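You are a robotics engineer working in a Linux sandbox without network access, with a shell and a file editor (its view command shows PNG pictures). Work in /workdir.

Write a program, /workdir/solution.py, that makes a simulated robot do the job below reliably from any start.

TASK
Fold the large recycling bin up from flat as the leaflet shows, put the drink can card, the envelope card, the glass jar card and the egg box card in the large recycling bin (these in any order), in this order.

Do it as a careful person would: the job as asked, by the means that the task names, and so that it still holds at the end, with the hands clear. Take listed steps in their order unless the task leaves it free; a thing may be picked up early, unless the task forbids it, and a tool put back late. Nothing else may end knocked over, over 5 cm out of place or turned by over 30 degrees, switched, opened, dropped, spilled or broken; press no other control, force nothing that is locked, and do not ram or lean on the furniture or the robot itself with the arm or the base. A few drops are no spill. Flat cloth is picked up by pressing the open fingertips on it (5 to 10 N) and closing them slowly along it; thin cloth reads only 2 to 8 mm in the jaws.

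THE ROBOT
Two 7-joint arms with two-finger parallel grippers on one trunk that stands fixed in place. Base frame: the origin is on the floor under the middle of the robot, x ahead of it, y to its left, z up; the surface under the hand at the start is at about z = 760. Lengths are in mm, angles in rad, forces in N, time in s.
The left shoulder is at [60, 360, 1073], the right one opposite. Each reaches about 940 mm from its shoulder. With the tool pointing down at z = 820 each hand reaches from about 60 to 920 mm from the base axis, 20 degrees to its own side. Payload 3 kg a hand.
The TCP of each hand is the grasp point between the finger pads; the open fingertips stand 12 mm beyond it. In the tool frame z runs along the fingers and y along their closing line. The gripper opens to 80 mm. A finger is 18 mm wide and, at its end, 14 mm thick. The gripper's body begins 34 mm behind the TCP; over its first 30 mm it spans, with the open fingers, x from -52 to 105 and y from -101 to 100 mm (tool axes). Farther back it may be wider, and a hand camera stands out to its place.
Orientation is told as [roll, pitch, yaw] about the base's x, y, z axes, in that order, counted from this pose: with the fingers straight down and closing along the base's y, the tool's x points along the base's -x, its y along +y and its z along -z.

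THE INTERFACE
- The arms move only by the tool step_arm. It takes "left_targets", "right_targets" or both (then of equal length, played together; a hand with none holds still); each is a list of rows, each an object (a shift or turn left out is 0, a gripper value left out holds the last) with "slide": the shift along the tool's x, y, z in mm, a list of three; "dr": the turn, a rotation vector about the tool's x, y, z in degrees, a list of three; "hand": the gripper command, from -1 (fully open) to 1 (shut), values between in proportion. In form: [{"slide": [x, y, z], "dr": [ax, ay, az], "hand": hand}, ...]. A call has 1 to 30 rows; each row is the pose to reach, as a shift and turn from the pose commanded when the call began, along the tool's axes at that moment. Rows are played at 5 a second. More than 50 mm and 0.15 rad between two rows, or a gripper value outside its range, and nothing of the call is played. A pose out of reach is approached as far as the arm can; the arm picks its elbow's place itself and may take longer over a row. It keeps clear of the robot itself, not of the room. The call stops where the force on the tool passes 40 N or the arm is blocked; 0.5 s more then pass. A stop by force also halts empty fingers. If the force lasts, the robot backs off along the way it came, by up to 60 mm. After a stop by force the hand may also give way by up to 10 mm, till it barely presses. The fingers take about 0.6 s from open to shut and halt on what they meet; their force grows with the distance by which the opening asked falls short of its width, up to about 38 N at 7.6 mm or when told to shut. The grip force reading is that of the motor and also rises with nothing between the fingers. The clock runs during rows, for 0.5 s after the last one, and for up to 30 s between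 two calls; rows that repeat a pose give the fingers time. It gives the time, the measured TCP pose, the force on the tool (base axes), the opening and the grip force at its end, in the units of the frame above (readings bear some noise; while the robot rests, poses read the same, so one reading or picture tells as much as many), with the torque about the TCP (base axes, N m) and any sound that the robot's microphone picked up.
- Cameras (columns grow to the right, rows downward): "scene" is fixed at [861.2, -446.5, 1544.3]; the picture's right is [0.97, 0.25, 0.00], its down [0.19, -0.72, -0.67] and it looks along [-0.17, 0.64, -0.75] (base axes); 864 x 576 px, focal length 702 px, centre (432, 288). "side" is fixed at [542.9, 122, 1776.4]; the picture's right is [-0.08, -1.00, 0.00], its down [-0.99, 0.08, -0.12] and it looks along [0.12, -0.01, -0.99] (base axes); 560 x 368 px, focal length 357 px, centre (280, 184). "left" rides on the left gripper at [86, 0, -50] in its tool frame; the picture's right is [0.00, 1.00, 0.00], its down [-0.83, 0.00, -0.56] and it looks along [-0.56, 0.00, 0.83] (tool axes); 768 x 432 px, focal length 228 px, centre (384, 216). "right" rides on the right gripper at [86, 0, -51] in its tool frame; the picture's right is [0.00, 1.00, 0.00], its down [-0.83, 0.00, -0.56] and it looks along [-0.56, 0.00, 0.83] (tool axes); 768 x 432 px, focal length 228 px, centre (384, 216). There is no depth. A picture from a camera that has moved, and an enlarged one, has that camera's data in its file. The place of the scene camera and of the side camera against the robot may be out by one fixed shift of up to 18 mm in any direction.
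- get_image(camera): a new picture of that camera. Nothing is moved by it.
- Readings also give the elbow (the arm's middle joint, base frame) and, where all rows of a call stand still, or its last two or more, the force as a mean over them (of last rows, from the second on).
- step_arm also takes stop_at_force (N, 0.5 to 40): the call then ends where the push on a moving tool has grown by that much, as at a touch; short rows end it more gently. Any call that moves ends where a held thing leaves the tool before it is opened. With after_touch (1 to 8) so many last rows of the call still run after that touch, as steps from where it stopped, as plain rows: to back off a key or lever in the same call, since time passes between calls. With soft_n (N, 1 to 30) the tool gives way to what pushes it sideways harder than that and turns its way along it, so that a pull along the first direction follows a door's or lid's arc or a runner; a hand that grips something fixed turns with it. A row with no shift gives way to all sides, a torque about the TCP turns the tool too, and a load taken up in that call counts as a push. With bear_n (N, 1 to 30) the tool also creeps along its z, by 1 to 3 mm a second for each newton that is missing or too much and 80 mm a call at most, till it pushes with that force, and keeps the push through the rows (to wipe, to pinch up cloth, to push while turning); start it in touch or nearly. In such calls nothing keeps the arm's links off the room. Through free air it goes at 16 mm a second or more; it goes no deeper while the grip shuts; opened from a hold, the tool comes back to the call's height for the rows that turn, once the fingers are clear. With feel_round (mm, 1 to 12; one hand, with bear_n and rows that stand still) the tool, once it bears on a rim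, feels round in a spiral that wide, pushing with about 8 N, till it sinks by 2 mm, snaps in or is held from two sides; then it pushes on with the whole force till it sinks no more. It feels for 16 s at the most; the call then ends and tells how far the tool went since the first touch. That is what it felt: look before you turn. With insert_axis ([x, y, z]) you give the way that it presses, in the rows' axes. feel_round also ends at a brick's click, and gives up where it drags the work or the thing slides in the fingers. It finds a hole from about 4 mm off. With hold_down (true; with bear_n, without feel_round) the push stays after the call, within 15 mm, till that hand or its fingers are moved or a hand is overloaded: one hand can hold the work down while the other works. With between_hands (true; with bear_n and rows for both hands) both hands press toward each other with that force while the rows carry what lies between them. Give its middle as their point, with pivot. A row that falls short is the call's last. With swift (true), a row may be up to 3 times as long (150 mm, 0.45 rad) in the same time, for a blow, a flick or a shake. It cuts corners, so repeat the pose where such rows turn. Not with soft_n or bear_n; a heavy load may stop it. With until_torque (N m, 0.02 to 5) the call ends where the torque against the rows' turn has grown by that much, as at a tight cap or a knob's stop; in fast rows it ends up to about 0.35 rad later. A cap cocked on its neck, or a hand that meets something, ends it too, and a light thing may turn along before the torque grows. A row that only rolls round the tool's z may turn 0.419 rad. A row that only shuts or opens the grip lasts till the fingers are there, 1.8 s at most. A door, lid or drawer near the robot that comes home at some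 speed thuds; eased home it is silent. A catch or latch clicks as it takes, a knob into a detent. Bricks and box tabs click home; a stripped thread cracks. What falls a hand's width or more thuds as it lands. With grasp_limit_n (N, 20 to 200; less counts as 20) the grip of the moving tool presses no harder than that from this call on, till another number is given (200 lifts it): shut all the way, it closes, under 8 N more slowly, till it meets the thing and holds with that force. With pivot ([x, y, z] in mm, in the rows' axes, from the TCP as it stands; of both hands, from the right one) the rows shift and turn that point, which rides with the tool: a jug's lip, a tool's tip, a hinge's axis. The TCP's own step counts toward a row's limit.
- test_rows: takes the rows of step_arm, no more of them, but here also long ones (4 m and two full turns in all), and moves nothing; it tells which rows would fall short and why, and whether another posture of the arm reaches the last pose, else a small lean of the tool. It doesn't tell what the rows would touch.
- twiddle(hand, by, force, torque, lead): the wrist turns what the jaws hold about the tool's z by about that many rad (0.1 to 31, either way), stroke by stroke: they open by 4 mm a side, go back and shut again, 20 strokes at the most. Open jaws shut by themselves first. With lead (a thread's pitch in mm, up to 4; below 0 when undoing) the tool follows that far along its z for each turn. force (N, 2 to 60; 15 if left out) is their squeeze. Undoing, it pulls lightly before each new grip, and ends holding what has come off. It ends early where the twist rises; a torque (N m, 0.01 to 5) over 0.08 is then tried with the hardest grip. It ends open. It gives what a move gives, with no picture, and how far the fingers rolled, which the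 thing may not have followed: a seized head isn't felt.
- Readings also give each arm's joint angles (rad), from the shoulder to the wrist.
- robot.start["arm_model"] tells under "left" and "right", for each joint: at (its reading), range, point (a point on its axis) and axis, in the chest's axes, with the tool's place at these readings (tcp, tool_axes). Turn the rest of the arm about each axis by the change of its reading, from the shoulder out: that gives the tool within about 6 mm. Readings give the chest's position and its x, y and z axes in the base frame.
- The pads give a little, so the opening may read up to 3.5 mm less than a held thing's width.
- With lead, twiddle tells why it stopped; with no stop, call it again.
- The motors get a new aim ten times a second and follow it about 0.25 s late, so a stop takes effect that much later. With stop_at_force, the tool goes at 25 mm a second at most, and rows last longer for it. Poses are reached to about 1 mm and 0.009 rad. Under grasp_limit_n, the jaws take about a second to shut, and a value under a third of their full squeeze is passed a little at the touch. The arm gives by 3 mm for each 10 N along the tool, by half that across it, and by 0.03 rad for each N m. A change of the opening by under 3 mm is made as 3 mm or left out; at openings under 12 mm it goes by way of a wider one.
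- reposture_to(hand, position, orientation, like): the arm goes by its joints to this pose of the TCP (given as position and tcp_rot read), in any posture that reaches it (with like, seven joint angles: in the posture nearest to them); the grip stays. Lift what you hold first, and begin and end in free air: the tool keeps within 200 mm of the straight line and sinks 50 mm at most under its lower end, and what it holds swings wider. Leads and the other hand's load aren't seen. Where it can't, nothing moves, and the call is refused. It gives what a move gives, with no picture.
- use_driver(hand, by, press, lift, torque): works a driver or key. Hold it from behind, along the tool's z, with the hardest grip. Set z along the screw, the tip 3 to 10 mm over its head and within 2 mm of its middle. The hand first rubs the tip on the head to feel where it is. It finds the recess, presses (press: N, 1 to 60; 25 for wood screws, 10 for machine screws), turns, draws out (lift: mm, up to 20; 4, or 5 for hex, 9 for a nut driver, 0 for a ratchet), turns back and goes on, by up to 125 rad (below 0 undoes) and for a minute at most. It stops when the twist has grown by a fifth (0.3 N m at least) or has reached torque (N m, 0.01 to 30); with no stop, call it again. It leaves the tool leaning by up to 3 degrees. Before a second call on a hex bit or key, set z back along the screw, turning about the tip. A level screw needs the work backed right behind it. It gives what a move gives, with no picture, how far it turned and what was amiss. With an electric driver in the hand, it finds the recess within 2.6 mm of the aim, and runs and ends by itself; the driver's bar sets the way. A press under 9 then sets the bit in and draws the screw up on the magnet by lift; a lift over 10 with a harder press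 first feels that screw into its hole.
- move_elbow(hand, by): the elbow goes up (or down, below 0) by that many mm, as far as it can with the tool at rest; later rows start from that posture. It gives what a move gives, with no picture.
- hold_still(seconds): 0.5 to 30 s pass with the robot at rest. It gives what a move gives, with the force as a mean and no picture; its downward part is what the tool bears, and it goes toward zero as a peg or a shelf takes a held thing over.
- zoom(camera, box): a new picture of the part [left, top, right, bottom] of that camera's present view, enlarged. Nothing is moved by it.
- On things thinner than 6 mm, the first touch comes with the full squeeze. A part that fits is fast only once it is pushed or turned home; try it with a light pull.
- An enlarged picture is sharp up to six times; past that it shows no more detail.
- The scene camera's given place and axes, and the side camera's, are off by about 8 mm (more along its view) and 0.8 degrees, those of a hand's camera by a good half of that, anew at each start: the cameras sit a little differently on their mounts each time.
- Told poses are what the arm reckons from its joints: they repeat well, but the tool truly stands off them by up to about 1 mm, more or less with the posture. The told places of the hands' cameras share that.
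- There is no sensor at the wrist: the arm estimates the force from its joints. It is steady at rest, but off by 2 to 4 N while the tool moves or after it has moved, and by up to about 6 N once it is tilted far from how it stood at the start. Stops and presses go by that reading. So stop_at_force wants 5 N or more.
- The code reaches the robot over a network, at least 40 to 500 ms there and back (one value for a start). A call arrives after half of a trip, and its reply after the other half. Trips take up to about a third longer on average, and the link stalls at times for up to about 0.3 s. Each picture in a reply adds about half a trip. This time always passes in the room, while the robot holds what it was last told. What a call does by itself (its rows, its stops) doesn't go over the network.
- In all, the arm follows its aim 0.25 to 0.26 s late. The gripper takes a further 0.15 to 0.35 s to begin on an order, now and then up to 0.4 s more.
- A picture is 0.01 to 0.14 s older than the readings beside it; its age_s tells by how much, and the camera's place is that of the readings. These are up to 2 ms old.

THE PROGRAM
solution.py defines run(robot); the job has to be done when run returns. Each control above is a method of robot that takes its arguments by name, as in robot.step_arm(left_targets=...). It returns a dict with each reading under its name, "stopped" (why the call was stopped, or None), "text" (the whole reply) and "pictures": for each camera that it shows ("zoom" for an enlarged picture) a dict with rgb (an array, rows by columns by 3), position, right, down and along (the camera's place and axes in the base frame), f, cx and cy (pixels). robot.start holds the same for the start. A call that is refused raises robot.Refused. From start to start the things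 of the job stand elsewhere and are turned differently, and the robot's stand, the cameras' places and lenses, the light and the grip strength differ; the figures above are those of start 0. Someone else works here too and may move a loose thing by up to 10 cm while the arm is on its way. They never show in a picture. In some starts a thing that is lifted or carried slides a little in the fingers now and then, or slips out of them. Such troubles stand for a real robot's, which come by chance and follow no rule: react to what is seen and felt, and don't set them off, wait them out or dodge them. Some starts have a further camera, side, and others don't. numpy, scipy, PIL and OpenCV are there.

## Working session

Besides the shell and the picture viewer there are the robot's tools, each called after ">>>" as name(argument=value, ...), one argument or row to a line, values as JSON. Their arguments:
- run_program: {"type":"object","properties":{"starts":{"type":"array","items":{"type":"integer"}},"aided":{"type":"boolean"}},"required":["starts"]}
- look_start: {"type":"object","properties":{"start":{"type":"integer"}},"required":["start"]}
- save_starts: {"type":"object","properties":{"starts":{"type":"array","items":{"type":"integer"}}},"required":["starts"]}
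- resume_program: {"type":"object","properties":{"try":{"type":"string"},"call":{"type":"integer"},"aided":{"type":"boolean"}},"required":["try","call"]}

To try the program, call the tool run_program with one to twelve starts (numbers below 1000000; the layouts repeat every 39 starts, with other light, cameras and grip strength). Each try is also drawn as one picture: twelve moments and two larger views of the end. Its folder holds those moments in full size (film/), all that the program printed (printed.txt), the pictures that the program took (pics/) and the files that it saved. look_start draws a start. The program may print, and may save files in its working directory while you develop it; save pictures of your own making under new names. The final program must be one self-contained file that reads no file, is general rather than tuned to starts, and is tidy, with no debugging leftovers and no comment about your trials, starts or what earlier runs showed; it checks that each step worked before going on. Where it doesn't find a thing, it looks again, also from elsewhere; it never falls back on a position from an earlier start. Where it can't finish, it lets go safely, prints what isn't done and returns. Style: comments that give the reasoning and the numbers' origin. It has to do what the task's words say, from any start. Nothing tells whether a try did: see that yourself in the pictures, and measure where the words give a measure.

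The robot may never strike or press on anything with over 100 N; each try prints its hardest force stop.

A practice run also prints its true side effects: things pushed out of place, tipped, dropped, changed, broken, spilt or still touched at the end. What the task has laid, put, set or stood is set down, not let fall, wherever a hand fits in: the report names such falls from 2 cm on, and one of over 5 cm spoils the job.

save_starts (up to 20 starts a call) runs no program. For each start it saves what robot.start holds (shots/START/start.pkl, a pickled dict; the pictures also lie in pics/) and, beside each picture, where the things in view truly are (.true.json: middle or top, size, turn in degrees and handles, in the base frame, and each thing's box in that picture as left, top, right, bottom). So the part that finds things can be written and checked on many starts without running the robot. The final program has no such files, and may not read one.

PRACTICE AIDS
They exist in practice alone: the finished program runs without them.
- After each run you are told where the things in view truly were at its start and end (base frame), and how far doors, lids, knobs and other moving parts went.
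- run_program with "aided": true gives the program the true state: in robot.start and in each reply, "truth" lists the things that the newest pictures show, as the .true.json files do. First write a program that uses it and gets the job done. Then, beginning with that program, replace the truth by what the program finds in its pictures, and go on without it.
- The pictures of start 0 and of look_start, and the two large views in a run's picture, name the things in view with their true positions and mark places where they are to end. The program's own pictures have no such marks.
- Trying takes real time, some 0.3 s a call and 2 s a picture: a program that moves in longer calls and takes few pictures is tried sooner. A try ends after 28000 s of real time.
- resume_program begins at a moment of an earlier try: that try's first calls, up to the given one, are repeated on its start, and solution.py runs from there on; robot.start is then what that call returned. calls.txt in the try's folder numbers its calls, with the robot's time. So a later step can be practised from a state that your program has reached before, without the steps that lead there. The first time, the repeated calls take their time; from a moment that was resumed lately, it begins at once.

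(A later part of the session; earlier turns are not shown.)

```bash
cd /workdir; mkdir -p dev; cat > dev/summ.py <<'E'
import pickle,json,glob,numpy as np
for i in range(39):
    s=pickle.load(open(f'shots/{i}/start.pkl','rb'))
    th={}
    for f in glob.glob(f'shots/{i}/pics/*.true.json'):
        for t in json.load(open(f))['things']:
            k=t['name']+('_goal' if 'top' in t else '')
            th[k]=t
    b=th['large recycling bin']
    print(i,list(s['pictures']),'L',s['left_position'],'R',s['right_position'],'chest',s['chest position'], np.round(s['chest axes'][0],2))
    print('    bin',b['centre'],b['size'],b['yaw'],'cam',s['pictures']['scene']['position'],s['pictures']['scene']['f'])
    print('    ',[(k[:-5],t['centre'],t['yaw'],t['size']) for k,t in th.items() if k.endswith('card')])
E
python3 dev/summ.py
```

```text
0 ['scene', 'right', 'left', 'side'] L [556.3, 295.6, 993.6] R [592.1, -213.9, 1077.4] chest [0.0, 0.1, 1073.1] [ 1. -0.  0.]
    bin [644.0, 284.0, 761.0] [151.0, 102.0, 2.0] 23.0 cam [ 861.2 -446.5 1544.3] 701.7
     [('drink can', [608.0, -171.0, 786.0], 82.0, [30.0, 30.0, 3.0]), ('envelope', [621.0, -80.0, 786.0], 82.0, [30.0, 30.0, 3.0]), ('glass jar', [555.0, -141.0, 786.0], 82.0, [30.0, 30.0, 3.0]), ('egg box', [568.0, -49.0, 786.0], 82.0, [30.0, 30.0, 3.0]), ('tea bag', [614.0, -126.0, 786.0], 82.0, [30.0, 30.0, 3.0])]
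1 ['scene', 'right', 'left', 'side'] L [489.6, 222.0, 1027.6] R [623.5, -233.1, 1002.7] chest [0.0, 0.0, 1073.1] [ 1. -0.  0.]
    bin [640.0, 166.0, 761.0] [151.0, 102.0, 2.0] -124.0 cam [  -6.2  742.2 1605.4] 791.3
     [('drink can', [544.0, -169.0, 786.0], 29.0, [30.0, 30.0, 3.0]), ('envelope', [624.0, -125.0, 786.0], 29.0, [30.0, 30.0, 3.0]), ('glass jar', [537.0, -109.0, 786.0], 29.0, [30.0, 30.0, 3.0]), ('egg box', [618.0, -65.0, 786.0], 29.0, [30.0, 30.0, 3.0]), ('tea bag', [584.0, -147.0, 786.0], 29.0, [30.0, 30.0, 3.0]), ('sweet wrapper', [665.0, -103.0, 786.0], 29.0, [30.0, 30.0, 3.0]), ('glue tube', [577.0, -87.0, 786.0], 29.0, [30.0, 30.0, 3.0])]
2 ['scene', 'right', 'left', 'side'] L [496.9, 212.4, 1061.9] R [498.1, -169.2, 1095.0] chest [-0.1, 0.1, 1073.0] [ 1. -0.  0.]
    bin [665.0, 274.0, 761.0] [151.0, 102.0, 2.0] -113.0 cam [ -29.6  910.1 1517.5] 791.3
     [('drink can', [735.0, -119.0, 786.0], 140.0, [30.0, 30.0, 3.0]), ('envelope', [665.0, -60.0, 786.0], 140.0, [30.0, 30.0, 3.0]), ('glass jar', [681.0, -147.0, 786.0], 140.0, [30.0, 30.0, 3.0]), ('egg box', [611.0, -88.0, 786.0], 140.0, [30.0, 30.0, 3.0]), ('glue tube', [646.0, -118.0, 786.0], 140.0, [30.0, 30.0, 3.0]), ('sweet wrapper', [630.0, -30.0, 786.0], 140.0, [30.0, 30.0, 3.0])]
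3 ['scene', 'right', 'left', 'side'] L [512.9, 188.3, 1063.7] R [512.5, -213.3, 1071.1] chest [-0.1, -0.1, 1073.0] [ 1. -0.  0.]
    bin [624.0, 191.0, 761.0] [151.0, 102.0, 2.0] 154.0 cam [ 501.3  704.  1428.2] 658.8
     [('drink can', [671.0, -257.0, 786.0], 55.0, [30.0, 30.0, 3.0]), ('envelope', [725.0, -182.0, 786.0], 55.0, [30.0, 30.0, 3.0]), ('glass jar', [639.0, -206.0, 786.0], 55.0, [30.0, 30.0, 3.0]), ('egg box', [692.0, -131.0, 786.0], 55.0, [30.0, 30.0, 3.0]), ('glue tube', [666.0, -168.0, 786.0], 55.0, [30.0, 30.0, 3.0]), ('tea bag', [698.0, -220.0, 786.0], 55.0, [30.0, 30.0, 3.0])]
4 ['scene', 'right', 'left', 'side'] L [641.5, 213.1, 1026.0] R [568.4, -345.0, 1002.4] chest [0.0, -0.0, 1073.0] [ 1. -0.  0.]
    bin [620.0, 141.0, 761.0] [151.0, 102.0, 2.0] 146.0 cam [ 453.2  688.  1413.7] 691.2
     [('drink can', [576.0, -172.0, 786.0], -61.0, [30.0, 30.0, 3.0]), ('envelope', [620.0, -253.0, 786.0], -61.0, [30.0, 30.0, 3.0]), ('glass jar', [636.0, -165.0, 786.0], -61.0, [30.0, 30.0, 3.0]), ('egg box', [680.0, -246.0, 786.0], -61.0, [30.0, 30.0, 3.0]), ('sweet wrapper', [642.0, -293.0, 786.0], -61.0, [30.0, 30.0, 3.0]), ('tea bag', [598.0, -212.0, 786.0], -61.0, [30.0, 30.0, 3.0]), ('glue tube', [658.0, -206.0, 786.0], -61.0, [30.0, 30.0, 3.0])]
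5 ['scene', 'right', 'left', 'side'] L [553.9, 158.8, 1078.7] R [503.3, -358.0, 1089.5] chest [0.0, -0.1, 1073.0] [1. 0. 0.]
    bin [752.0, 119.0, 761.0] [151.0, 102.0, 2.0] -80.0 cam [ 597.   744.5 1371.1] 648.0
     [('drink can', [637.0, -321.0, 786.0], 7.0, [30.0, 30.0, 3.0]), ('envelope', [728.0, -310.0, 786.0], 7.0, [30.0, 30.0, 3.0]), ('glass jar', [653.0, -262.0, 786.0], 7.0, [30.0, 30.0, 3.0]), ('egg box', [744.0, -252.0, 786.0], 7.0, [30.0, 30.0, 3.0]), ('tea bag', [682.0, -315.0, 786.0], 7.0, [30.0, 30.0, 3.0]), ('glue tube', [699.0, -257.0, 786.0], 7.0, [30.0, 30.0, 3.0]), ('sweet wrapper', [774.0, -305.0, 786.0], 7.0, [30.0, 30.0, 3.0])]
6 ['scene', 'right', 'left', 'side'] L [612.5, 284.3, 1079.2] R [636.6, -272.4, 1009.6] chest [0.2, -0.0, 1072.9] [ 1. -0.  0.]
    bin [770.0, 176.0, 761.0] [151.0, 102.0, 2.0] 103.0 cam [  72.8  801.8 1530. ] 791.3
     [('drink can', [785.0, -155.0, 786.0], -149.0, [30.0, 30.0, 3.0]), ('envelope', [706.0, -202.0, 786.0], -149.0, [30.0, 30.0, 3.0]), ('glass jar', [794.0, -215.0, 786.0], -149.0, [30.0, 30.0, 3.0]), ('egg box', [715.0, -262.0, 786.0], -149.0, [30.0, 30.0, 3.0]), ('sweet wrapper', [666.0, -226.0, 786.0], -149.0, [30.0, 30.0, 3.0]), ('glue tube', [754.0, -239.0, 786.0], -149.0, [30.0, 30.0, 3.0]), ('tea bag', [746.0, -179.0, 786.0], -149.0, [30.0, 30.0, 3.0])]
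7 ['scene', 'right', 'left', 'side'] L [581.8, 100.7, 1045.9] R [554.1, -402.4, 1044.0] chest [-0.0, 0.1, 1073.1] [ 1. -0.  0.]
    bin [633.0, 70.0, 762.0] [151.0, 102.0, 2.0] -144.0 cam [ -32.3  741.6 1542.3] 791.3
     [('drink can', [509.0, -295.0, 786.0], 47.0, [30.0, 30.0, 3.0]), ('envelope', [572.0, -228.0, 786.0], 47.0, [30.0, 30.0, 3.0]), ('glass jar', [484.0, -240.0, 786.0], 47.0, [30.0, 30.0, 3.0]), ('egg box', [547.0, -173.0, 786.0], 47.0, [30.0, 30.0, 3.0]), ('tea bag', [540.0, -262.0, 786.0], 47.0, [30.0, 30.0, 3.0])]
8 ['scene', 'right', 'left', 'side'] L [657.0, 199.1, 1070.4] R [617.4, -283.2, 1045.3] chest [0.3, -0.0, 1072.9] [1. 0. 0.]
    bin [668.0, 218.0, 761.0] [151.0, 102.0, 2.0] 108.0 cam [ 426.   727.2 1382. ] 678.1
     [('drink can', [640.0, -278.0, 786.0], 114.0, [30.0, 30.0, 3.0]), ('envelope', [602.0, -194.0, 786.0], 114.0, [30.0, 30.0, 3.0]), ('glass jar', [580.0, -280.0, 786.0], 114.0, [30.0, 30.0, 3.0]), ('egg box', [542.0, -197.0, 786.0], 114.0, [30.0, 30.0, 3.0]), ('tea bag', [621.0, -236.0, 786.0], 114.0, [30.0, 30.0, 3.0]), ('glue tube', [561.0, -238.0, 786.0], 114.0, [30.0, 30.0, 3.0]), ('sweet wrapper', [583.0, -153.0, 786.0], 114.0, [30.0, 30.0, 3.0])]
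9 ['scene', 'right', 'left', 'side'] L [577.4, 345.1, 1097.9] R [568.9, -196.0, 994.3] chest [-0.0, 0.1, 1073.1] [ 1. -0.  0.]
    bin [606.0, 244.0, 761.0] [151.0, 102.0, 2.0] 94.0 cam [1015.7  847.  1778.2] 791.3
     [('drink can', [600.0, -42.0, 786.0], -131.0, [30.0, 30.0, 3.0]), ('envelope', [540.0, -112.0, 786.0], -131.0, [30.0, 30.0, 3.0]), ('glass jar', [627.0, -97.0, 786.0], -131.0, [30.0, 30.0, 3.0]), ('egg box', [567.0, -166.0, 786.0], -131.0, [30.0, 30.0, 3.0]), ('glue tube', [597.0, -131.0, 786.0], -131.0, [30.0, 30.0, 3.0]), ('sweet wrapper', [510.0, -147.0, 786.0], -131.0, [30.0, 30.0, 3.0]), ('tea bag', [570.0, -77.0, 786.0], -131.0, [30.0, 30.0, 3.0])]
10 ['scene', 'right', 'left', 'side'] L [633.3, 286.8, 1013.1] R [572.2, -259.7, 1019.9] chest [0.1, -0.1, 1073.0] [ 1. -0.  0.]
    bin [729.0, 167.0, 761.0] [151.0, 102.0, 2.0] 99.0 cam [1373.5  -18.3 1575.7] 643.0
     [('drink can', [782.0, -158.0, 786.0], 131.0, [30.0, 30.0, 3.0]), ('envelope', [722.0, -89.0, 786.0], 131.0, [30.0, 30.0, 3.0]), ('glass jar', [725.0, -177.0, 786.0], 131.0, [30.0, 30.0, 3.0]), ('egg box', [665.0, -108.0, 786.0], 131.0, [30.0, 30.0, 3.0]), ('glue tube', [695.0, -143.0, 786.0], 131.0, [30.0, 30.0, 3.0]), ('tea bag', [752.0, -123.0, 786.0], 131.0, [30.0, 30.0, 3.0])]
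11 ['scene', 'right', 'left', 'side'] L [587.6, 367.0, 1008.2] R [575.5, -144.9, 1030.6] chest [0.0, -0.0, 1073.0] [ 1. -0.  0.]
    bin [520.0, 258.0, 761.0] [151.0, 102.0, 2.0] 78.0 cam [1465.9  109.5 1794.2] 791.3
     [('drink can', [619.0, -52.0, 786.0], 88.0, [30.0, 30.0, 3.0]), ('envelope', [622.0, 40.0, 786.0], 88.0, [30.0, 30.0, 3.0]), ('glass jar', [564.0, -27.0, 786.0], 88.0, [30.0, 30.0, 3.0]), ('egg box', [567.0, 65.0, 786.0], 88.0, [30.0, 30.0, 3.0]), ('tea bag', [621.0, -6.0, 786.0], 88.0, [30.0, 30.0, 3.0]), ('glue tube', [566.0, 19.0, 786.0], 88.0, [30.0, 30.0, 3.0]), ('banana peel', [745.0, 325.0, 762.0], -59.0, [30.0, 30.0, 3.0])]
12 ['scene', 'right', 'left', 'side'] L [650.3, 149.7, 1088.7] R [581.0, -381.5, 1079.0] chest [-0.0, -0.1, 1073.1] [ 1. -0.  0.]
    bin [719.0, 66.0, 761.0] [151.0, 102.0, 2.0] 86.0 cam [ 757.1  662.  1458.2] 706.3
     [('drink can', [648.0, -216.0, 786.0], -61.0, [30.0, 30.0, 3.0]), ('envelope', [694.0, -296.0, 786.0], -61.0, [30.0, 30.0, 3.0]), ('glass jar', [708.0, -209.0, 786.0], -61.0, [30.0, 30.0, 3.0]), ('egg box', [754.0, -289.0, 786.0], -61.0, [30.0, 30.0, 3.0]), ('sweet wrapper', [716.0, -336.0, 786.0], -61.0, [30.0, 30.0, 3.0]), ('tea bag', [671.0, -256.0, 786.0], -61.0, [30.0, 30.0, 3.0]), ('glue tube', [731.0, -249.0, 786.0], -61.0, [30.0, 30.0, 3.0])]
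13 ['scene', 'right', 'left', 'side'] L [486.2, 225.7, 1051.2] R [560.9, -219.1, 1093.6] chest [-0.0, -0.1, 1072.9] [1. 0. 0.]
    bin [636.0, 174.0, 761.0] [151.0, 102.0, 2.0] 148.0 cam [ 543.   532.3 1601.4] 723.3
     [('drink can', [628.0, -218.0, 786.0], 117.0, [30.0, 30.0, 3.0]), ('envelope', [587.0, -136.0, 786.0], 117.0, [30.0, 30.0, 3.0]), ('glass jar', [568.0, -223.0, 786.0], 117.0, [30.0, 30.0, 3.0]), ('egg box', [527.0, -140.0, 786.0], 117.0, [30.0, 30.0, 3.0]), ('glue tube', [547.0, -182.0, 786.0], 117.0, [30.0, 30.0, 3.0]), ('tea bag', [608.0, -177.0, 786.0], 117.0, [30.0, 30.0, 3.0]), ('sweet wrapper', [566.0, -95.0, 786.0], 117.0, [30.0, 30.0, 3.0])]
14 ['scene', 'right', 'left', 'side'] L [517.2, 222.5, 997.1] R [540.9, -305.6, 1090.3] chest [0.1, 0.3, 1073.1] [1. 0. 0.]
    bin [710.0, 204.0, 761.0] [151.0, 102.0, 2.0] 114.0 cam [ 739.7 -760.6 1425.6] 689.4
     [('drink can', [598.0, -216.0, 786.0], -70.0, [30.0, 30.0, 3.0]), ('envelope', [629.0, -303.0, 786.0], -70.0, [30.0, 30.0, 3.0]), ('glass jar', [659.0, -219.0, 786.0], -70.0, [30.0, 30.0, 3.0]), ('egg box', [689.0, -306.0, 786.0], -70.0, [30.0, 30.0, 3.0]), ('tea bag', [614.0, -260.0, 786.0], -70.0, [30.0, 30.0, 3.0]), ('sweet wrapper', [644.0, -346.0, 786.0], -70.0, [30.0, 30.0, 3.0]), ('glue tube', [674.0, -263.0, 786.0], -70.0, [30.0, 30.0, 3.0])]
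15 ['scene', 'right', 'left', 'side'] L [554.4, 149.6, 1062.5] R [618.8, -237.3, 1011.5] chest [0.2, -0.1, 1072.9] [1. 0. 0.]
    bin [738.0, 172.0, 762.0] [151.0, 102.0, 2.0] 120.0 cam [  53.1  691.8 1660. ] 791.3
     [('drink can', [638.0, -139.0, 786.0], -80.0, [30.0, 30.0, 3.0]), ('envelope', [654.0, -230.0, 786.0], -80.0, [30.0, 30.0, 3.0]), ('glass jar', [697.0, -152.0, 786.0], -80.0, [30.0, 30.0, 3.0]), ('egg box', [713.0, -243.0, 786.0], -80.0, [30.0, 30.0, 3.0]), ('sweet wrapper', [662.0, -275.0, 786.0], -80.0, [30.0, 30.0, 3.0]), ('tea bag', [646.0, -185.0, 786.0], -80.0, [30.0, 30.0, 3.0]), ('glue tube', [705.0, -197.0, 786.0], -80.0, [30.0, 30.0, 3.0])]
16 ['scene', 'right', 'left', 'side'] L [483.7, 259.6, 999.1] R [657.3, -214.0, 1005.1] chest [-0.0, -0.0, 1072.9] [ 1. -0.  0.]
    bin [722.0, 261.0, 761.0] [151.0, 102.0, 2.0] -29.0 cam [ 770.7  887.8 1371.6] 703.3
     [('drink can', [680.0, 16.0, 786.0], -100.0, [30.0, 30.0, 3.0]), ('envelope', [664.0, -74.0, 786.0], -100.0, [30.0, 30.0, 3.0]), ('glass jar', [731.0, -16.0, 786.0], -100.0, [30.0, 30.0, 3.0]), ('egg box', [716.0, -106.0, 786.0], -100.0, [30.0, 30.0, 3.0]), ('sweet wrapper', [656.0, -120.0, 786.0], -100.0, [30.0, 30.0, 3.0]), ('glue tube', [723.0, -61.0, 786.0], -100.0, [30.0, 30.0, 3.0]), ('tea bag', [672.0, -29.0, 786.0], -100.0, [30.0, 30.0, 3.0])]
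17 ['scene', 'right', 'left', 'side'] L [595.8, 179.9, 994.6] R [619.6, -238.8, 1062.2] chest [0.2, 0.2, 1073.0] [ 1. -0.  0.]
    bin [634.0, 206.0, 761.0] [151.0, 102.0, 2.0] 89.0 cam [1149.  -379.5 1525.3] 699.9
     [('drink can', [639.0, -148.0, 786.0], -113.0, [30.0, 30.0, 3.0]), ('envelope', [603.0, -233.0, 786.0], -113.0, [30.0, 30.0, 3.0]), ('glass jar', [681.0, -191.0, 786.0], -113.0, [30.0, 30.0, 3.0]), ('egg box', [645.0, -276.0, 786.0], -113.0, [30.0, 30.0, 3.0]), ('glue tube', [663.0, -234.0, 786.0], -113.0, [30.0, 30.0, 3.0])]
18 ['scene', 'right', 'left', 'side'] L [534.8, 199.5, 1063.7] R [635.3, -262.2, 1074.8] chest [-0.1, -0.1, 1073.0] [ 1. -0.  0.]
    bin [730.0, 256.0, 761.0] [151.0, 102.0, 2.0] -86.0 cam [ 576.9 1116.5 1595.9] 791.3
     [('drink can', [698.0, -217.0, 786.0], -36.0, [30.0, 30.0, 3.0]), ('envelope', [772.0, -270.0, 786.0], -36.0, [30.0, 30.0, 3.0]), ('glass jar', [749.0, -185.0, 786.0], -36.0, [30.0, 30.0, 3.0]), ('egg box', [824.0, -238.0, 786.0], -36.0, [30.0, 30.0, 3.0]), ('tea bag', [735.0, -243.0, 786.0], -36.0, [30.0, 30.0, 3.0]), ('glue tube', [786.0, -211.0, 786.0], -36.0, [30.0, 30.0, 3.0]), ('sweet wrapper', [810.0, -297.0, 786.0], -36.0, [30.0, 30.0, 3.0])]
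19 ['scene', 'right', 'left', 'side'] L [582.5, 304.4, 1080.7] R [622.7, -130.4, 1089.6] chest [0.1, 0.0, 1073.0] [ 1. -0.  0.]
    bin [723.0, 225.0, 761.0] [151.0, 102.0, 2.0] -86.0 cam [  -3.8  855.5 1535.4] 791.3
     [('drink can', [750.0, 8.0, 786.0], -156.0, [30.0, 30.0, 3.0]), ('envelope', [666.0, -29.0, 786.0], -156.0, [30.0, 30.0, 3.0]), ('glass jar', [752.0, -53.0, 786.0], -156.0, [30.0, 30.0, 3.0]), ('egg box', [667.0, -89.0, 786.0], -156.0, [30.0, 30.0, 3.0]), ('sweet wrapper', [624.0, -47.0, 786.0], -156.0, [30.0, 30.0, 3.0]), ('glue tube', [709.0, -71.0, 786.0], -156.0, [30.0, 30.0, 3.0]), ('tea bag', [708.0, -10.0, 786.0], -156.0, [30.0, 30.0, 3.0])]
20 ['scene', 'right', 'left', 'side'] L [620.7, 277.9, 1039.2] R [614.3, -289.0, 1013.9] chest [-0.2, 0.0, 1073.0] [ 1. -0.  0.]
    bin [670.0, 137.0, 761.0] [151.0, 102.0, 2.0] -148.0 cam [1290.5  274.4 1533.9] 542.0
     [('drink can', [539.0, -198.0, 786.0], -13.0, [30.0, 30.0, 3.0]), ('envelope', [629.0, -220.0, 786.0], -13.0, [30.0, 30.0, 3.0]), ('glass jar', [575.0, -149.0, 786.0], -13.0, [30.0, 30.0, 3.0]), ('egg box', [664.0, -170.0, 786.0], -13.0, [30.0, 30.0, 3.0]), ('sweet wrapper', [674.0, -230.0, 786.0], -13.0, [30.0, 30.0, 3.0]), ('tea bag', [584.0, -209.0, 786.0], -13.0, [30.0, 30.0, 3.0]), ('glue tube', [619.0, -160.0, 786.0], -13.0, [30.0, 30.0, 3.0])]
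21 ['scene', 'right', 'left', 'side'] L [499.1, 157.0, 1096.6] R [492.8, -190.5, 1053.1] chest [-0.0, 0.2, 1072.9] [ 1. -0.  0.]
    bin [589.0, 225.0, 762.0] [151.0, 102.0, 2.0] -4.0 cam [ 291.1  822.3 1826.7] 791.3
     [('drink can', [443.0, -205.0, 786.0], -12.0, [30.0, 30.0, 3.0]), ('envelope', [533.0, -224.0, 786.0], -12.0, [30.0, 30.0, 3.0]), ('glass jar', [477.0, -155.0, 786.0], -12.0, [30.0, 30.0, 3.0]), ('egg box', [567.0, -174.0, 786.0], -12.0, [30.0, 30.0, 3.0]), ('tea bag', [488.0, -215.0, 786.0], -12.0, [30.0, 30.0, 3.0]), ('glue tube', [522.0, -165.0, 786.0], -12.0, [30.0, 30.0, 3.0]), ('sweet wrapper', [578.0, -233.0, 786.0], -12.0, [30.0, 30.0, 3.0])]
22 ['scene', 'right', 'left', 'side'] L [486.4, 265.0, 1013.7] R [667.6, -132.3, 1062.6] chest [-0.1, -0.1, 1073.0] [ 1. -0.  0.]
    bin [747.0, 343.0, 762.0] [151.0, 102.0, 2.0] -46.0 cam [ 502.   778.2 1537.2] 569.3
     [('drink can', [672.0, -23.0, 786.0], -88.0, [30.0, 30.0, 3.0]), ('envelope', [675.0, -115.0, 786.0], -88.0, [30.0, 30.0, 3.0]), ('glass jar', [729.0, -44.0, 786.0], -88.0, [30.0, 30.0, 3.0]), ('egg box', [732.0, -136.0, 786.0], -88.0, [30.0, 30.0, 3.0]), ('sweet wrapper', [676.0, -161.0, 786.0], -88.0, [30.0, 30.0, 3.0]), ('tea bag', [674.0, -69.0, 786.0], -88.0, [30.0, 30.0, 3.0]), ('glue tube', [730.0, -90.0, 786.0], -88.0, [30.0, 30.0, 3.0])]
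23 ['scene', 'right', 'left', 'side'] L [590.8, 102.5, 1070.2] R [567.9, -382.6, 1093.8] chest [0.1, 0.0, 1073.0] [ 1. -0.  0.]
    bin [584.0, 58.0, 761.0] [151.0, 102.0, 2.0] -68.0 cam [ 241.1  856.4 1585.5] 791.3
     [('drink can', [628.0, -173.0, 786.0], -103.0, [30.0, 30.0, 3.0]), ('envelope', [607.0, -263.0, 786.0], -103.0, [30.0, 30.0, 3.0]), ('glass jar', [678.0, -209.0, 786.0], -103.0, [30.0, 30.0, 3.0]), ('egg box', [657.0, -298.0, 786.0], -103.0, [30.0, 30.0, 3.0]), ('sweet wrapper', [597.0, -308.0, 786.0], -103.0, [30.0, 30.0, 3.0])]
24 ['scene', 'right', 'left', 'side'] L [635.9, 276.7, 1092.3] R [552.9, -253.2, 1068.2] chest [0.2, 0.2, 1072.9] [ 1. -0.  0.]
    bin [519.0, 224.0, 761.0] [151.0, 102.0, 2.0] 78.0 cam [ 518.   824.2 1348.4] 703.2
     [('drink can', [544.0, -178.0, 786.0], 108.0, [30.0, 30.0, 3.0]), ('envelope', [516.0, -91.0, 786.0], 108.0, [30.0, 30.0, 3.0]), ('glass jar', [483.0, -173.0, 786.0], 108.0, [30.0, 30.0, 3.0]), ('egg box', [455.0, -86.0, 786.0], 108.0, [30.0, 30.0, 3.0]), ('tea bag', [530.0, -134.0, 786.0], 108.0, [30.0, 30.0, 3.0]), ('glue tube', [469.0, -129.0, 786.0], 108.0, [30.0, 30.0, 3.0]), ('banana peel', [745.0, 225.0, 762.0], -59.0, [30.0, 30.0, 3.0]), ('sweet wrapper', [502.0, -47.0, 786.0], 108.0, [30.0, 30.0, 3.0])]
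25 ['scene', 'right', 'left', 'side'] L [662.4, 185.8, 1058.3] R [515.9, -300.0, 1003.7] chest [-0.0, -0.2, 1073.1] [ 1. -0.  0.]
    bin [599.0, 113.0, 763.0] [151.0, 102.0, 2.0] -43.0 cam [ 545.3  710.6 1331.8] 661.1
     [('drink can', [507.0, -195.0, 786.0], 8.0, [30.0, 30.0, 3.0]), ('envelope', [598.0, -181.0, 786.0], 8.0, [30.0, 30.0, 3.0]), ('glass jar', [521.0, -136.0, 786.0], 8.0, [30.0, 30.0, 3.0]), ('egg box', [612.0, -123.0, 786.0], 8.0, [30.0, 30.0, 3.0]), ('tea bag', [552.0, -188.0, 786.0], 8.0, [30.0, 30.0, 3.0]), ('glue tube', [567.0, -129.0, 786.0], 8.0, [30.0, 30.0, 3.0]), ('sweet wrapper', [643.0, -175.0, 786.0], 8.0, [30.0, 30.0, 3.0]), ('banana peel', [745.0, 125.0, 762.0], -59.0, [30.0, 30.0, 3.0])]
26 ['scene', 'right', 'left', 'side'] L [477.6, 190.9, 1030.3] R [544.2, -333.6, 1003.2] chest [0.0, 0.0, 1073.1] [1. 0. 0.]
    bin [651.0, 183.0, 761.0] [151.0, 102.0, 2.0] 110.0 cam [ 618.5  738.3 1406. ] 678.9
     [('drink can', [565.0, -163.0, 786.0], -89.0, [30.0, 30.0, 3.0]), ('envelope', [566.0, -255.0, 786.0], -89.0, [30.0, 30.0, 3.0]), ('glass jar', [621.0, -185.0, 786.0], -89.0, [30.0, 30.0, 3.0]), ('egg box', [623.0, -277.0, 786.0], -89.0, [30.0, 30.0, 3.0]), ('sweet wrapper', [567.0, -301.0, 786.0], -89.0, [30.0, 30.0, 3.0]), ('tea bag', [565.0, -209.0, 786.0], -89.0, [30.0, 30.0, 3.0]), ('glue tube', [622.0, -231.0, 786.0], -89.0, [30.0, 30.0, 3.0])]
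27 ['scene', 'right', 'left', 'side'] L [497.2, 136.4, 1020.7] R [594.3, -282.4, 1019.4] chest [-0.1, 0.0, 1073.0] [ 1. -0.  0.]
    bin [559.0, 176.0, 761.0] [151.0, 102.0, 2.0] 36.0 cam [ 331.8  756.7 1347.7] 690.3
     [('drink can', [504.0, -243.0, 786.0], 73.0, [30.0, 30.0, 3.0]), ('envelope', [532.0, -155.0, 786.0], 73.0, [30.0, 30.0, 3.0]), ('glass jar', [458.0, -204.0, 786.0], 73.0, [30.0, 30.0, 3.0]), ('egg box', [485.0, -117.0, 786.0], 73.0, [30.0, 30.0, 3.0]), ('tea bag', [518.0, -199.0, 786.0], 73.0, [30.0, 30.0, 3.0]), ('glue tube', [471.0, -161.0, 786.0], 73.0, [30.0, 30.0, 3.0])]
28 ['scene', 'right', 'left', 'side'] L [530.5, 332.1, 1090.6] R [509.4, -122.6, 1064.5] chest [0.1, -0.0, 1073.0] [ 1. -0.  0.]
    bin [625.0, 224.0, 761.0] [151.0, 102.0, 2.0] 68.0 cam [ 555.5  814.6 1404.5] 689.4
     [('drink can', [588.0, -17.0, 786.0], -82.0, [30.0, 30.0, 3.0]), ('envelope', [601.0, -108.0, 786.0], -82.0, [30.0, 30.0, 3.0]), ('glass jar', [647.0, -32.0, 786.0], -82.0, [30.0, 30.0, 3.0]), ('egg box', [659.0, -123.0, 786.0], -82.0, [30.0, 30.0, 3.0]), ('sweet wrapper', [607.0, -153.0, 786.0], -82.0, [30.0, 30.0, 3.0]), ('tea bag', [595.0, -62.0, 786.0], -82.0, [30.0, 30.0, 3.0]), ('glue tube', [653.0, -77.0, 786.0], -82.0, [30.0, 30.0, 3.0])]
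29 ['scene', 'right', 'left', 'side'] L [408.3, 45.1, 1102.6] R [472.2, -307.2, 1024.1] chest [0.0, 0.1, 1072.9] [ 1. -0.  0.]
    bin [659.0, 117.0, 762.0] [151.0, 102.0, 2.0] -175.0 cam [ 496.4  629.8 1413.6] 646.5
     [('drink can', [575.0, -252.0, 786.0], -95.0, [30.0, 30.0, 3.0]), ('envelope', [568.0, -344.0, 786.0], -95.0, [30.0, 30.0, 3.0]), ('glass jar', [629.0, -280.0, 786.0], -95.0, [30.0, 30.0, 3.0]), ('egg box', [622.0, -371.0, 786.0], -95.0, [30.0, 30.0, 3.0]), ('tea bag', [571.0, -298.0, 786.0], -95.0, [30.0, 30.0, 3.0]), ('sweet wrapper', [564.0, -390.0, 786.0], -95.0, [30.0, 30.0, 3.0]), ('glue tube', [625.0, -325.0, 786.0], -95.0, [30.0, 30.0, 3.0])]
30 ['scene', 'right', 'left', 'side'] L [631.7, 207.3, 1043.2] R [557.5, -301.3, 1003.8] chest [-0.0, -0.0, 1073.0] [ 1. -0.  0.]
    bin [681.0, 96.0, 763.0] [151.0, 102.0, 2.0] -161.0 cam [ 272.1  852.  1688.6] 791.3
     [('drink can', [716.0, -179.0, 786.0], 127.0, [30.0, 30.0, 3.0]), ('envelope', [660.0, -106.0, 786.0], 127.0, [30.0, 30.0, 3.0]), ('glass jar', [657.0, -195.0, 786.0], 127.0, [30.0, 30.0, 3.0]), ('egg box', [602.0, -122.0, 786.0], 127.0, [30.0, 30.0, 3.0]), ('glue tube', [630.0, -158.0, 786.0], 127.0, [30.0, 30.0, 3.0]), ('tea bag', [688.0, -143.0, 786.0], 127.0, [30.0, 30.0, 3.0]), ('sweet wrapper', [633.0, -69.0, 786.0], 127.0, [30.0, 30.0, 3.0])]
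31 ['scene', 'right', 'left', 'side'] L [590.2, 357.3, 1065.8] R [492.5, -173.5, 1004.7] chest [0.1, 0.1, 1073.0] [ 1. -0.  0.]
    bin [702.0, 229.0, 762.0] [151.0, 102.0, 2.0] -180.0 cam [ 575.3 -463.9 1521.5] 754.7
     [('drink can', [623.0, -121.0, 786.0], 19.0, [30.0, 30.0, 3.0]), ('envelope', [710.0, -91.0, 786.0], 19.0, [30.0, 30.0, 3.0]), ('glass jar', [627.0, -61.0, 786.0], 19.0, [30.0, 30.0, 3.0]), ('egg box', [714.0, -31.0, 786.0], 19.0, [30.0, 30.0, 3.0]), ('tea bag', [667.0, -106.0, 786.0], 19.0, [30.0, 30.0, 3.0]), ('glue tube', [671.0, -46.0, 786.0], 19.0, [30.0, 30.0, 3.0]), ('sweet wrapper', [754.0, -77.0, 786.0], 19.0, [30.0, 30.0, 3.0])]
32 ['scene', 'right', 'left', 'side'] L [539.8, 267.2, 1061.9] R [615.2, -231.6, 1020.5] chest [0.0, 0.1, 1073.1] [ 1. -0.  0.]
    bin [702.0, 213.0, 761.0] [151.0, 102.0, 2.0] -97.0 cam [  82.5  917.9 1595. ] 791.3
     [('drink can', [712.0, -99.0, 786.0], -173.0, [30.0, 30.0, 3.0]), ('envelope', [620.0, -109.0, 786.0], -173.0, [30.0, 30.0, 3.0]), ('glass jar', [695.0, -157.0, 786.0], -173.0, [30.0, 30.0, 3.0]), ('egg box', [604.0, -167.0, 786.0], -173.0, [30.0, 30.0, 3.0]), ('glue tube', [649.0, -162.0, 786.0], -173.0, [30.0, 30.0, 3.0]), ('sweet wrapper', [574.0, -114.0, 786.0], -173.0, [30.0, 30.0, 3.0]), ('tea bag', [666.0, -104.0, 786.0], -173.0, [30.0, 30.0, 3.0])]
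33 ['scene', 'right', 'left', 'side'] L [580.1, 241.6, 1097.2] R [449.7, -735.3, 1008.8] chest [0.1, -0.1, 1073.0] [ 1. -0.  0.]
    bin [743.0, 199.0, 761.0] [151.0, 102.0, 2.0] 55.0 cam [ 436.5 -747.6 1773.9] 791.3
     [('drink can', [791.0, -127.0, 786.0], -161.0, [30.0, 30.0, 3.0]), ('envelope', [704.0, -157.0, 786.0], -161.0, [30.0, 30.0, 3.0]), ('glass jar', [787.0, -187.0, 786.0], -161.0, [30.0, 30.0, 3.0]), ('egg box', [700.0, -217.0, 786.0], -161.0, [30.0, 30.0, 3.0])]
34 ['scene', 'right', 'left', 'side'] L [551.9, 332.6, 1093.8] R [535.6, -117.1, 1029.1] chest [0.0, 0.1, 1073.0] [ 1. -0.  0.]
    bin [632.0, 364.0, 761.0] [151.0, 102.0, 2.0] -73.0 cam [ 344.   765.9 1540.9] 654.2
     [('drink can', [517.0, -155.0, 786.0], 22.0, [30.0, 30.0, 3.0]), ('envelope', [602.0, -120.0, 786.0], 22.0, [30.0, 30.0, 3.0]), ('glass jar', [517.0, -94.0, 786.0], 22.0, [30.0, 30.0, 3.0]), ('egg box', [603.0, -59.0, 786.0], 22.0, [30.0, 30.0, 3.0]), ('tea bag', [560.0, -137.0, 786.0], 22.0, [30.0, 30.0, 3.0]), ('glue tube', [560.0, -77.0, 786.0], 22.0, [30.0, 30.0, 3.0]), ('sweet wrapper', [645.0, -102.0, 786.0], 22.0, [30.0, 30.0, 3.0])]
35 ['scene', 'right', 'left', 'side'] L [455.5, 275.0, 1052.7] R [648.7, -157.5, 1076.9] chest [-0.1, 0.0, 1073.1] [ 1. -0.  0.]
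    bin [736.0, 238.0, 761.0] [151.0, 102.0, 2.0] 104.0 cam [ 359.7 1091.9 1563. ] 791.3
     [('drink can', [783.0, -106.0, 786.0], 147.0, [30.0, 30.0, 3.0]), ('envelope', [706.0, -55.0, 786.0], 147.0, [30.0, 30.0, 3.0]), ('glass jar', [733.0, -140.0, 786.0], 147.0, [30.0, 30.0, 3.0]), ('egg box', [656.0, -89.0, 786.0], 147.0, [30.0, 30.0, 3.0]), ('glue tube', [694.0, -114.0, 786.0], 147.0, [30.0, 30.0, 3.0]), ('tea bag', [744.0, -80.0, 786.0], 147.0, [30.0, 30.0, 3.0]), ('sweet wrapper', [668.0, -30.0, 786.0], 147.0, [30.0, 30.0, 3.0])]
36 ['scene', 'right', 'left', 'side'] L [563.5, 219.1, 1016.3] R [519.6, -202.8, 1063.9] chest [0.2, -0.0, 1073.3] [1. 0. 0.]
    bin [594.0, 258.0, 761.0] [151.0, 102.0, 2.0] -92.0 cam [ 487.7  855.9 1372.5] 700.0
     [('drink can', [570.0, -227.0, 786.0], 99.0, [30.0, 30.0, 3.0]), ('envelope', [556.0, -136.0, 786.0], 99.0, [30.0, 30.0, 3.0]), ('glass jar', [511.0, -212.0, 786.0], 99.0, [30.0, 30.0, 3.0]), ('egg box', [497.0, -121.0, 786.0], 99.0, [30.0, 30.0, 3.0]), ('glue tube', [504.0, -167.0, 786.0], 99.0, [30.0, 30.0, 3.0]), ('tea bag', [563.0, -181.0, 786.0], 99.0, [30.0, 30.0, 3.0])]
37 ['scene', 'right', 'left', 'side'] L [522.0, 264.6, 1012.1] R [605.9, -231.5, 1046.4] chest [-0.0, 0.1, 1073.0] [1. 0. 0.]
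    bin [573.0, 141.0, 763.0] [151.0, 102.0, 2.0] 163.0 cam [   65.8 -1001.2  1997. ] 791.3
     [('drink can', [434.0, -154.0, 786.0], -5.0, [30.0, 30.0, 3.0]), ('envelope', [525.0, -162.0, 786.0], -5.0, [30.0, 30.0, 3.0]), ('glass jar', [461.0, -101.0, 786.0], -5.0, [30.0, 30.0, 3.0]), ('egg box', [553.0, -108.0, 786.0], -5.0, [30.0, 30.0, 3.0]), ('sweet wrapper', [571.0, -166.0, 786.0], -5.0, [30.0, 30.0, 3.0]), ('tea bag', [480.0, -158.0, 786.0], -5.0, [30.0, 30.0, 3.0]), ('glue tube', [507.0, -104.0, 786.0], -5.0, [30.0, 30.0, 3.0])]
38 ['scene', 'right', 'left', 'side'] L [479.3, 296.9, 1003.2] R [515.1, -148.6, 1075.7] chest [-0.2, -0.1, 1073.1] [ 1. -0.  0.]
    bin [584.0, 306.0, 762.0] [151.0, 102.0, 2.0] -175.0 cam [  -15.  -1056.2  1809.9] 791.3
     [('drink can', [568.0, -230.0, 786.0], 55.0, [30.0, 30.0, 3.0]), ('envelope', [621.0, -155.0, 786.0], 55.0, [30.0, 30.0, 3.0]), ('glass jar', [536.0, -179.0, 786.0], 55.0, [30.0, 30.0, 3.0]), ('egg box', [589.0, -104.0, 786.0], 55.0, [30.0, 30.0, 3.0]), ('glue tube', [563.0, -141.0, 786.0], 55.0, [30.0, 30.0, 3.0]), ('tea bag', [595.0, -193.0, 786.0], 55.0, [30.0, 30.0, 3.0])]
```

View /workdir/shots/0/pics/000_scene.png

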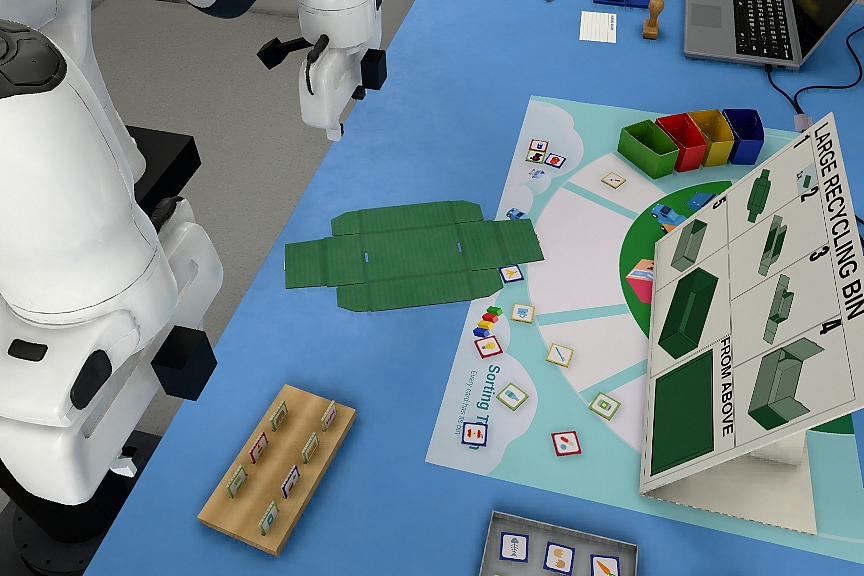

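```bash
cd /workdir; cat > dev/sheet.py <<'E'
import sys
from PIL import Image, ImageDraw
def sheet(files,cols,w,out,labels=None):
    ims=[Image.open(f).convert('RGB') for f in files]
    h=int(w*ims[0].height/ims[0].width)
    rows=(len(ims)+cols-1)//cols
    S=Image.new('RGB',(cols*w,rows*h))
    for i,im in enumerate(ims):
        im=im.resize((w,h),Image.LANCZOS)
        ImageDraw.Draw(im).text((4,4),str(labels[i] if labels else i),fill=(255,255,0))
        S.paste(im,((i%cols)*w,(i//cols)*h))
    S.save(out)
if __name__=='__main__':
    for k,r in enumerate([range(1,13),range(13,25),range(25,37)]):
        sheet([f'shots/{i}/pics/000_scene.png' for i in r],3,640,f'dev/scene{k}.png',list(r))
        sheet([f'shots/{i}/pics/000_left.png' for i in r],3,640,f'dev/left{k}.png',list(r))
        sheet([f'shots/{i}/pics/000_right.png' for i in r],3,640,f'dev/right{k}.png',list(r))
        sheet([f'shots/{i}/pics/000_side.png' for i in r],3,560,f'dev/side{k}.png',list(r))
E
python3 dev/sheet.py
```

```text
(no output)
```

View /workdir/dev/scene0.png

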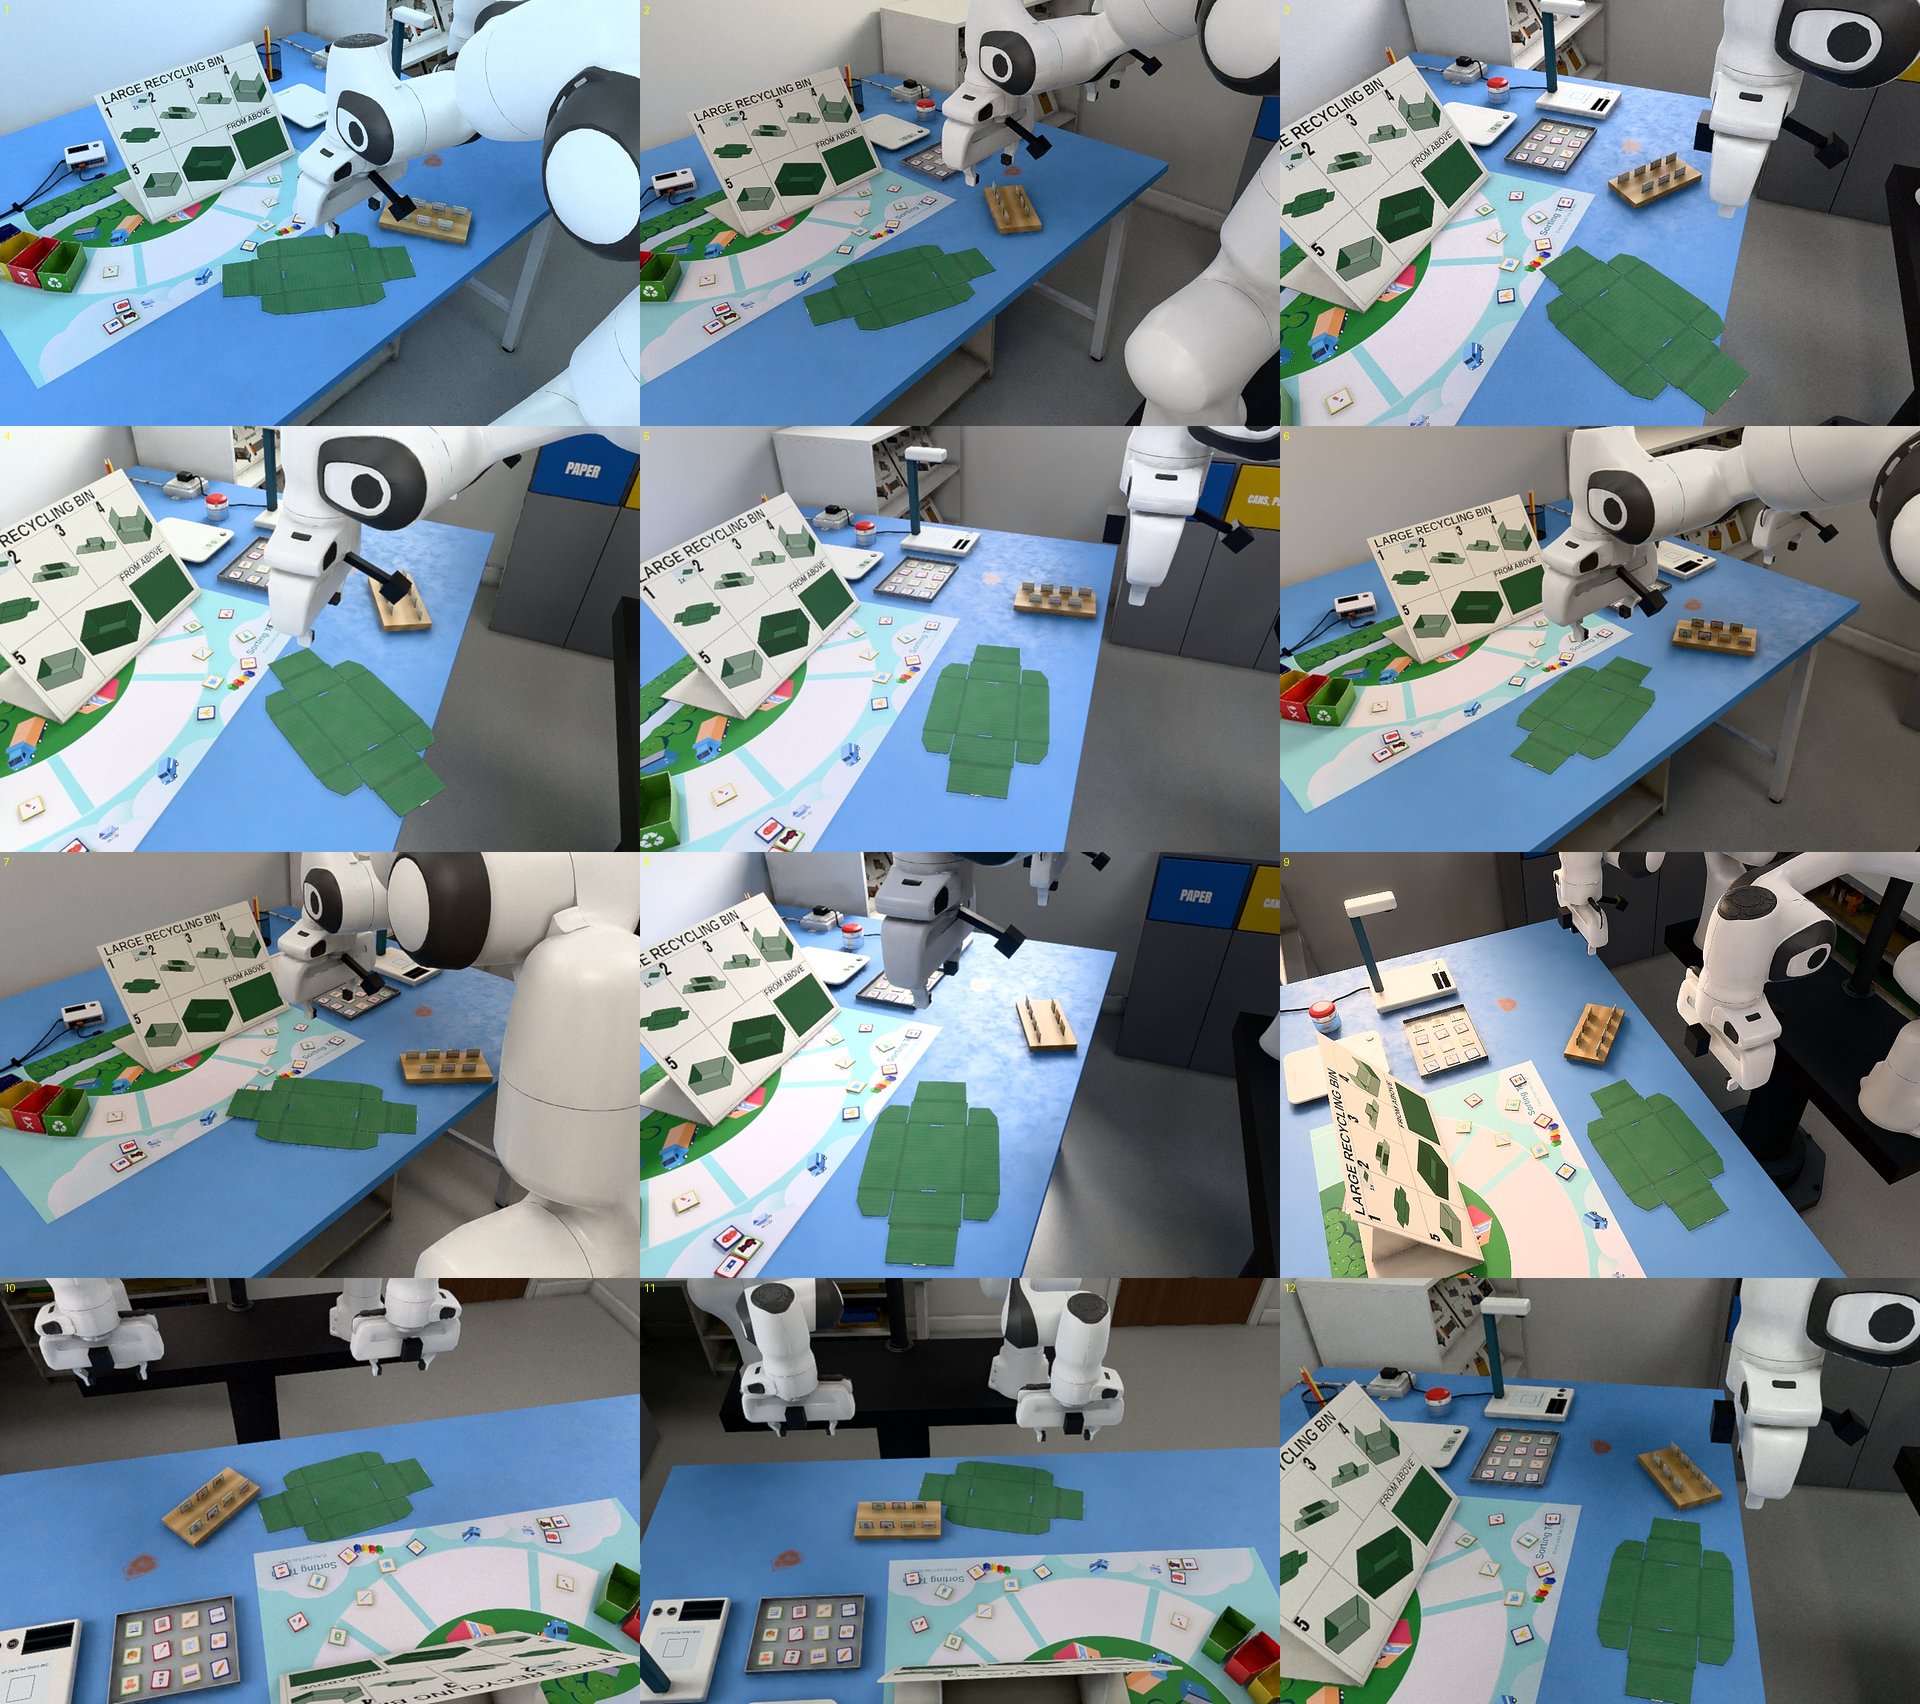

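```bash
cd /workdir; python3 -c "
from PIL import Image
im=Image.open('shots/4/pics/000_scene.png').crop((0,50,330,410)).resize((1320,1440),Image.LANCZOS); im.save('dev/leaf.png')
"
```

```text
(no output)
```

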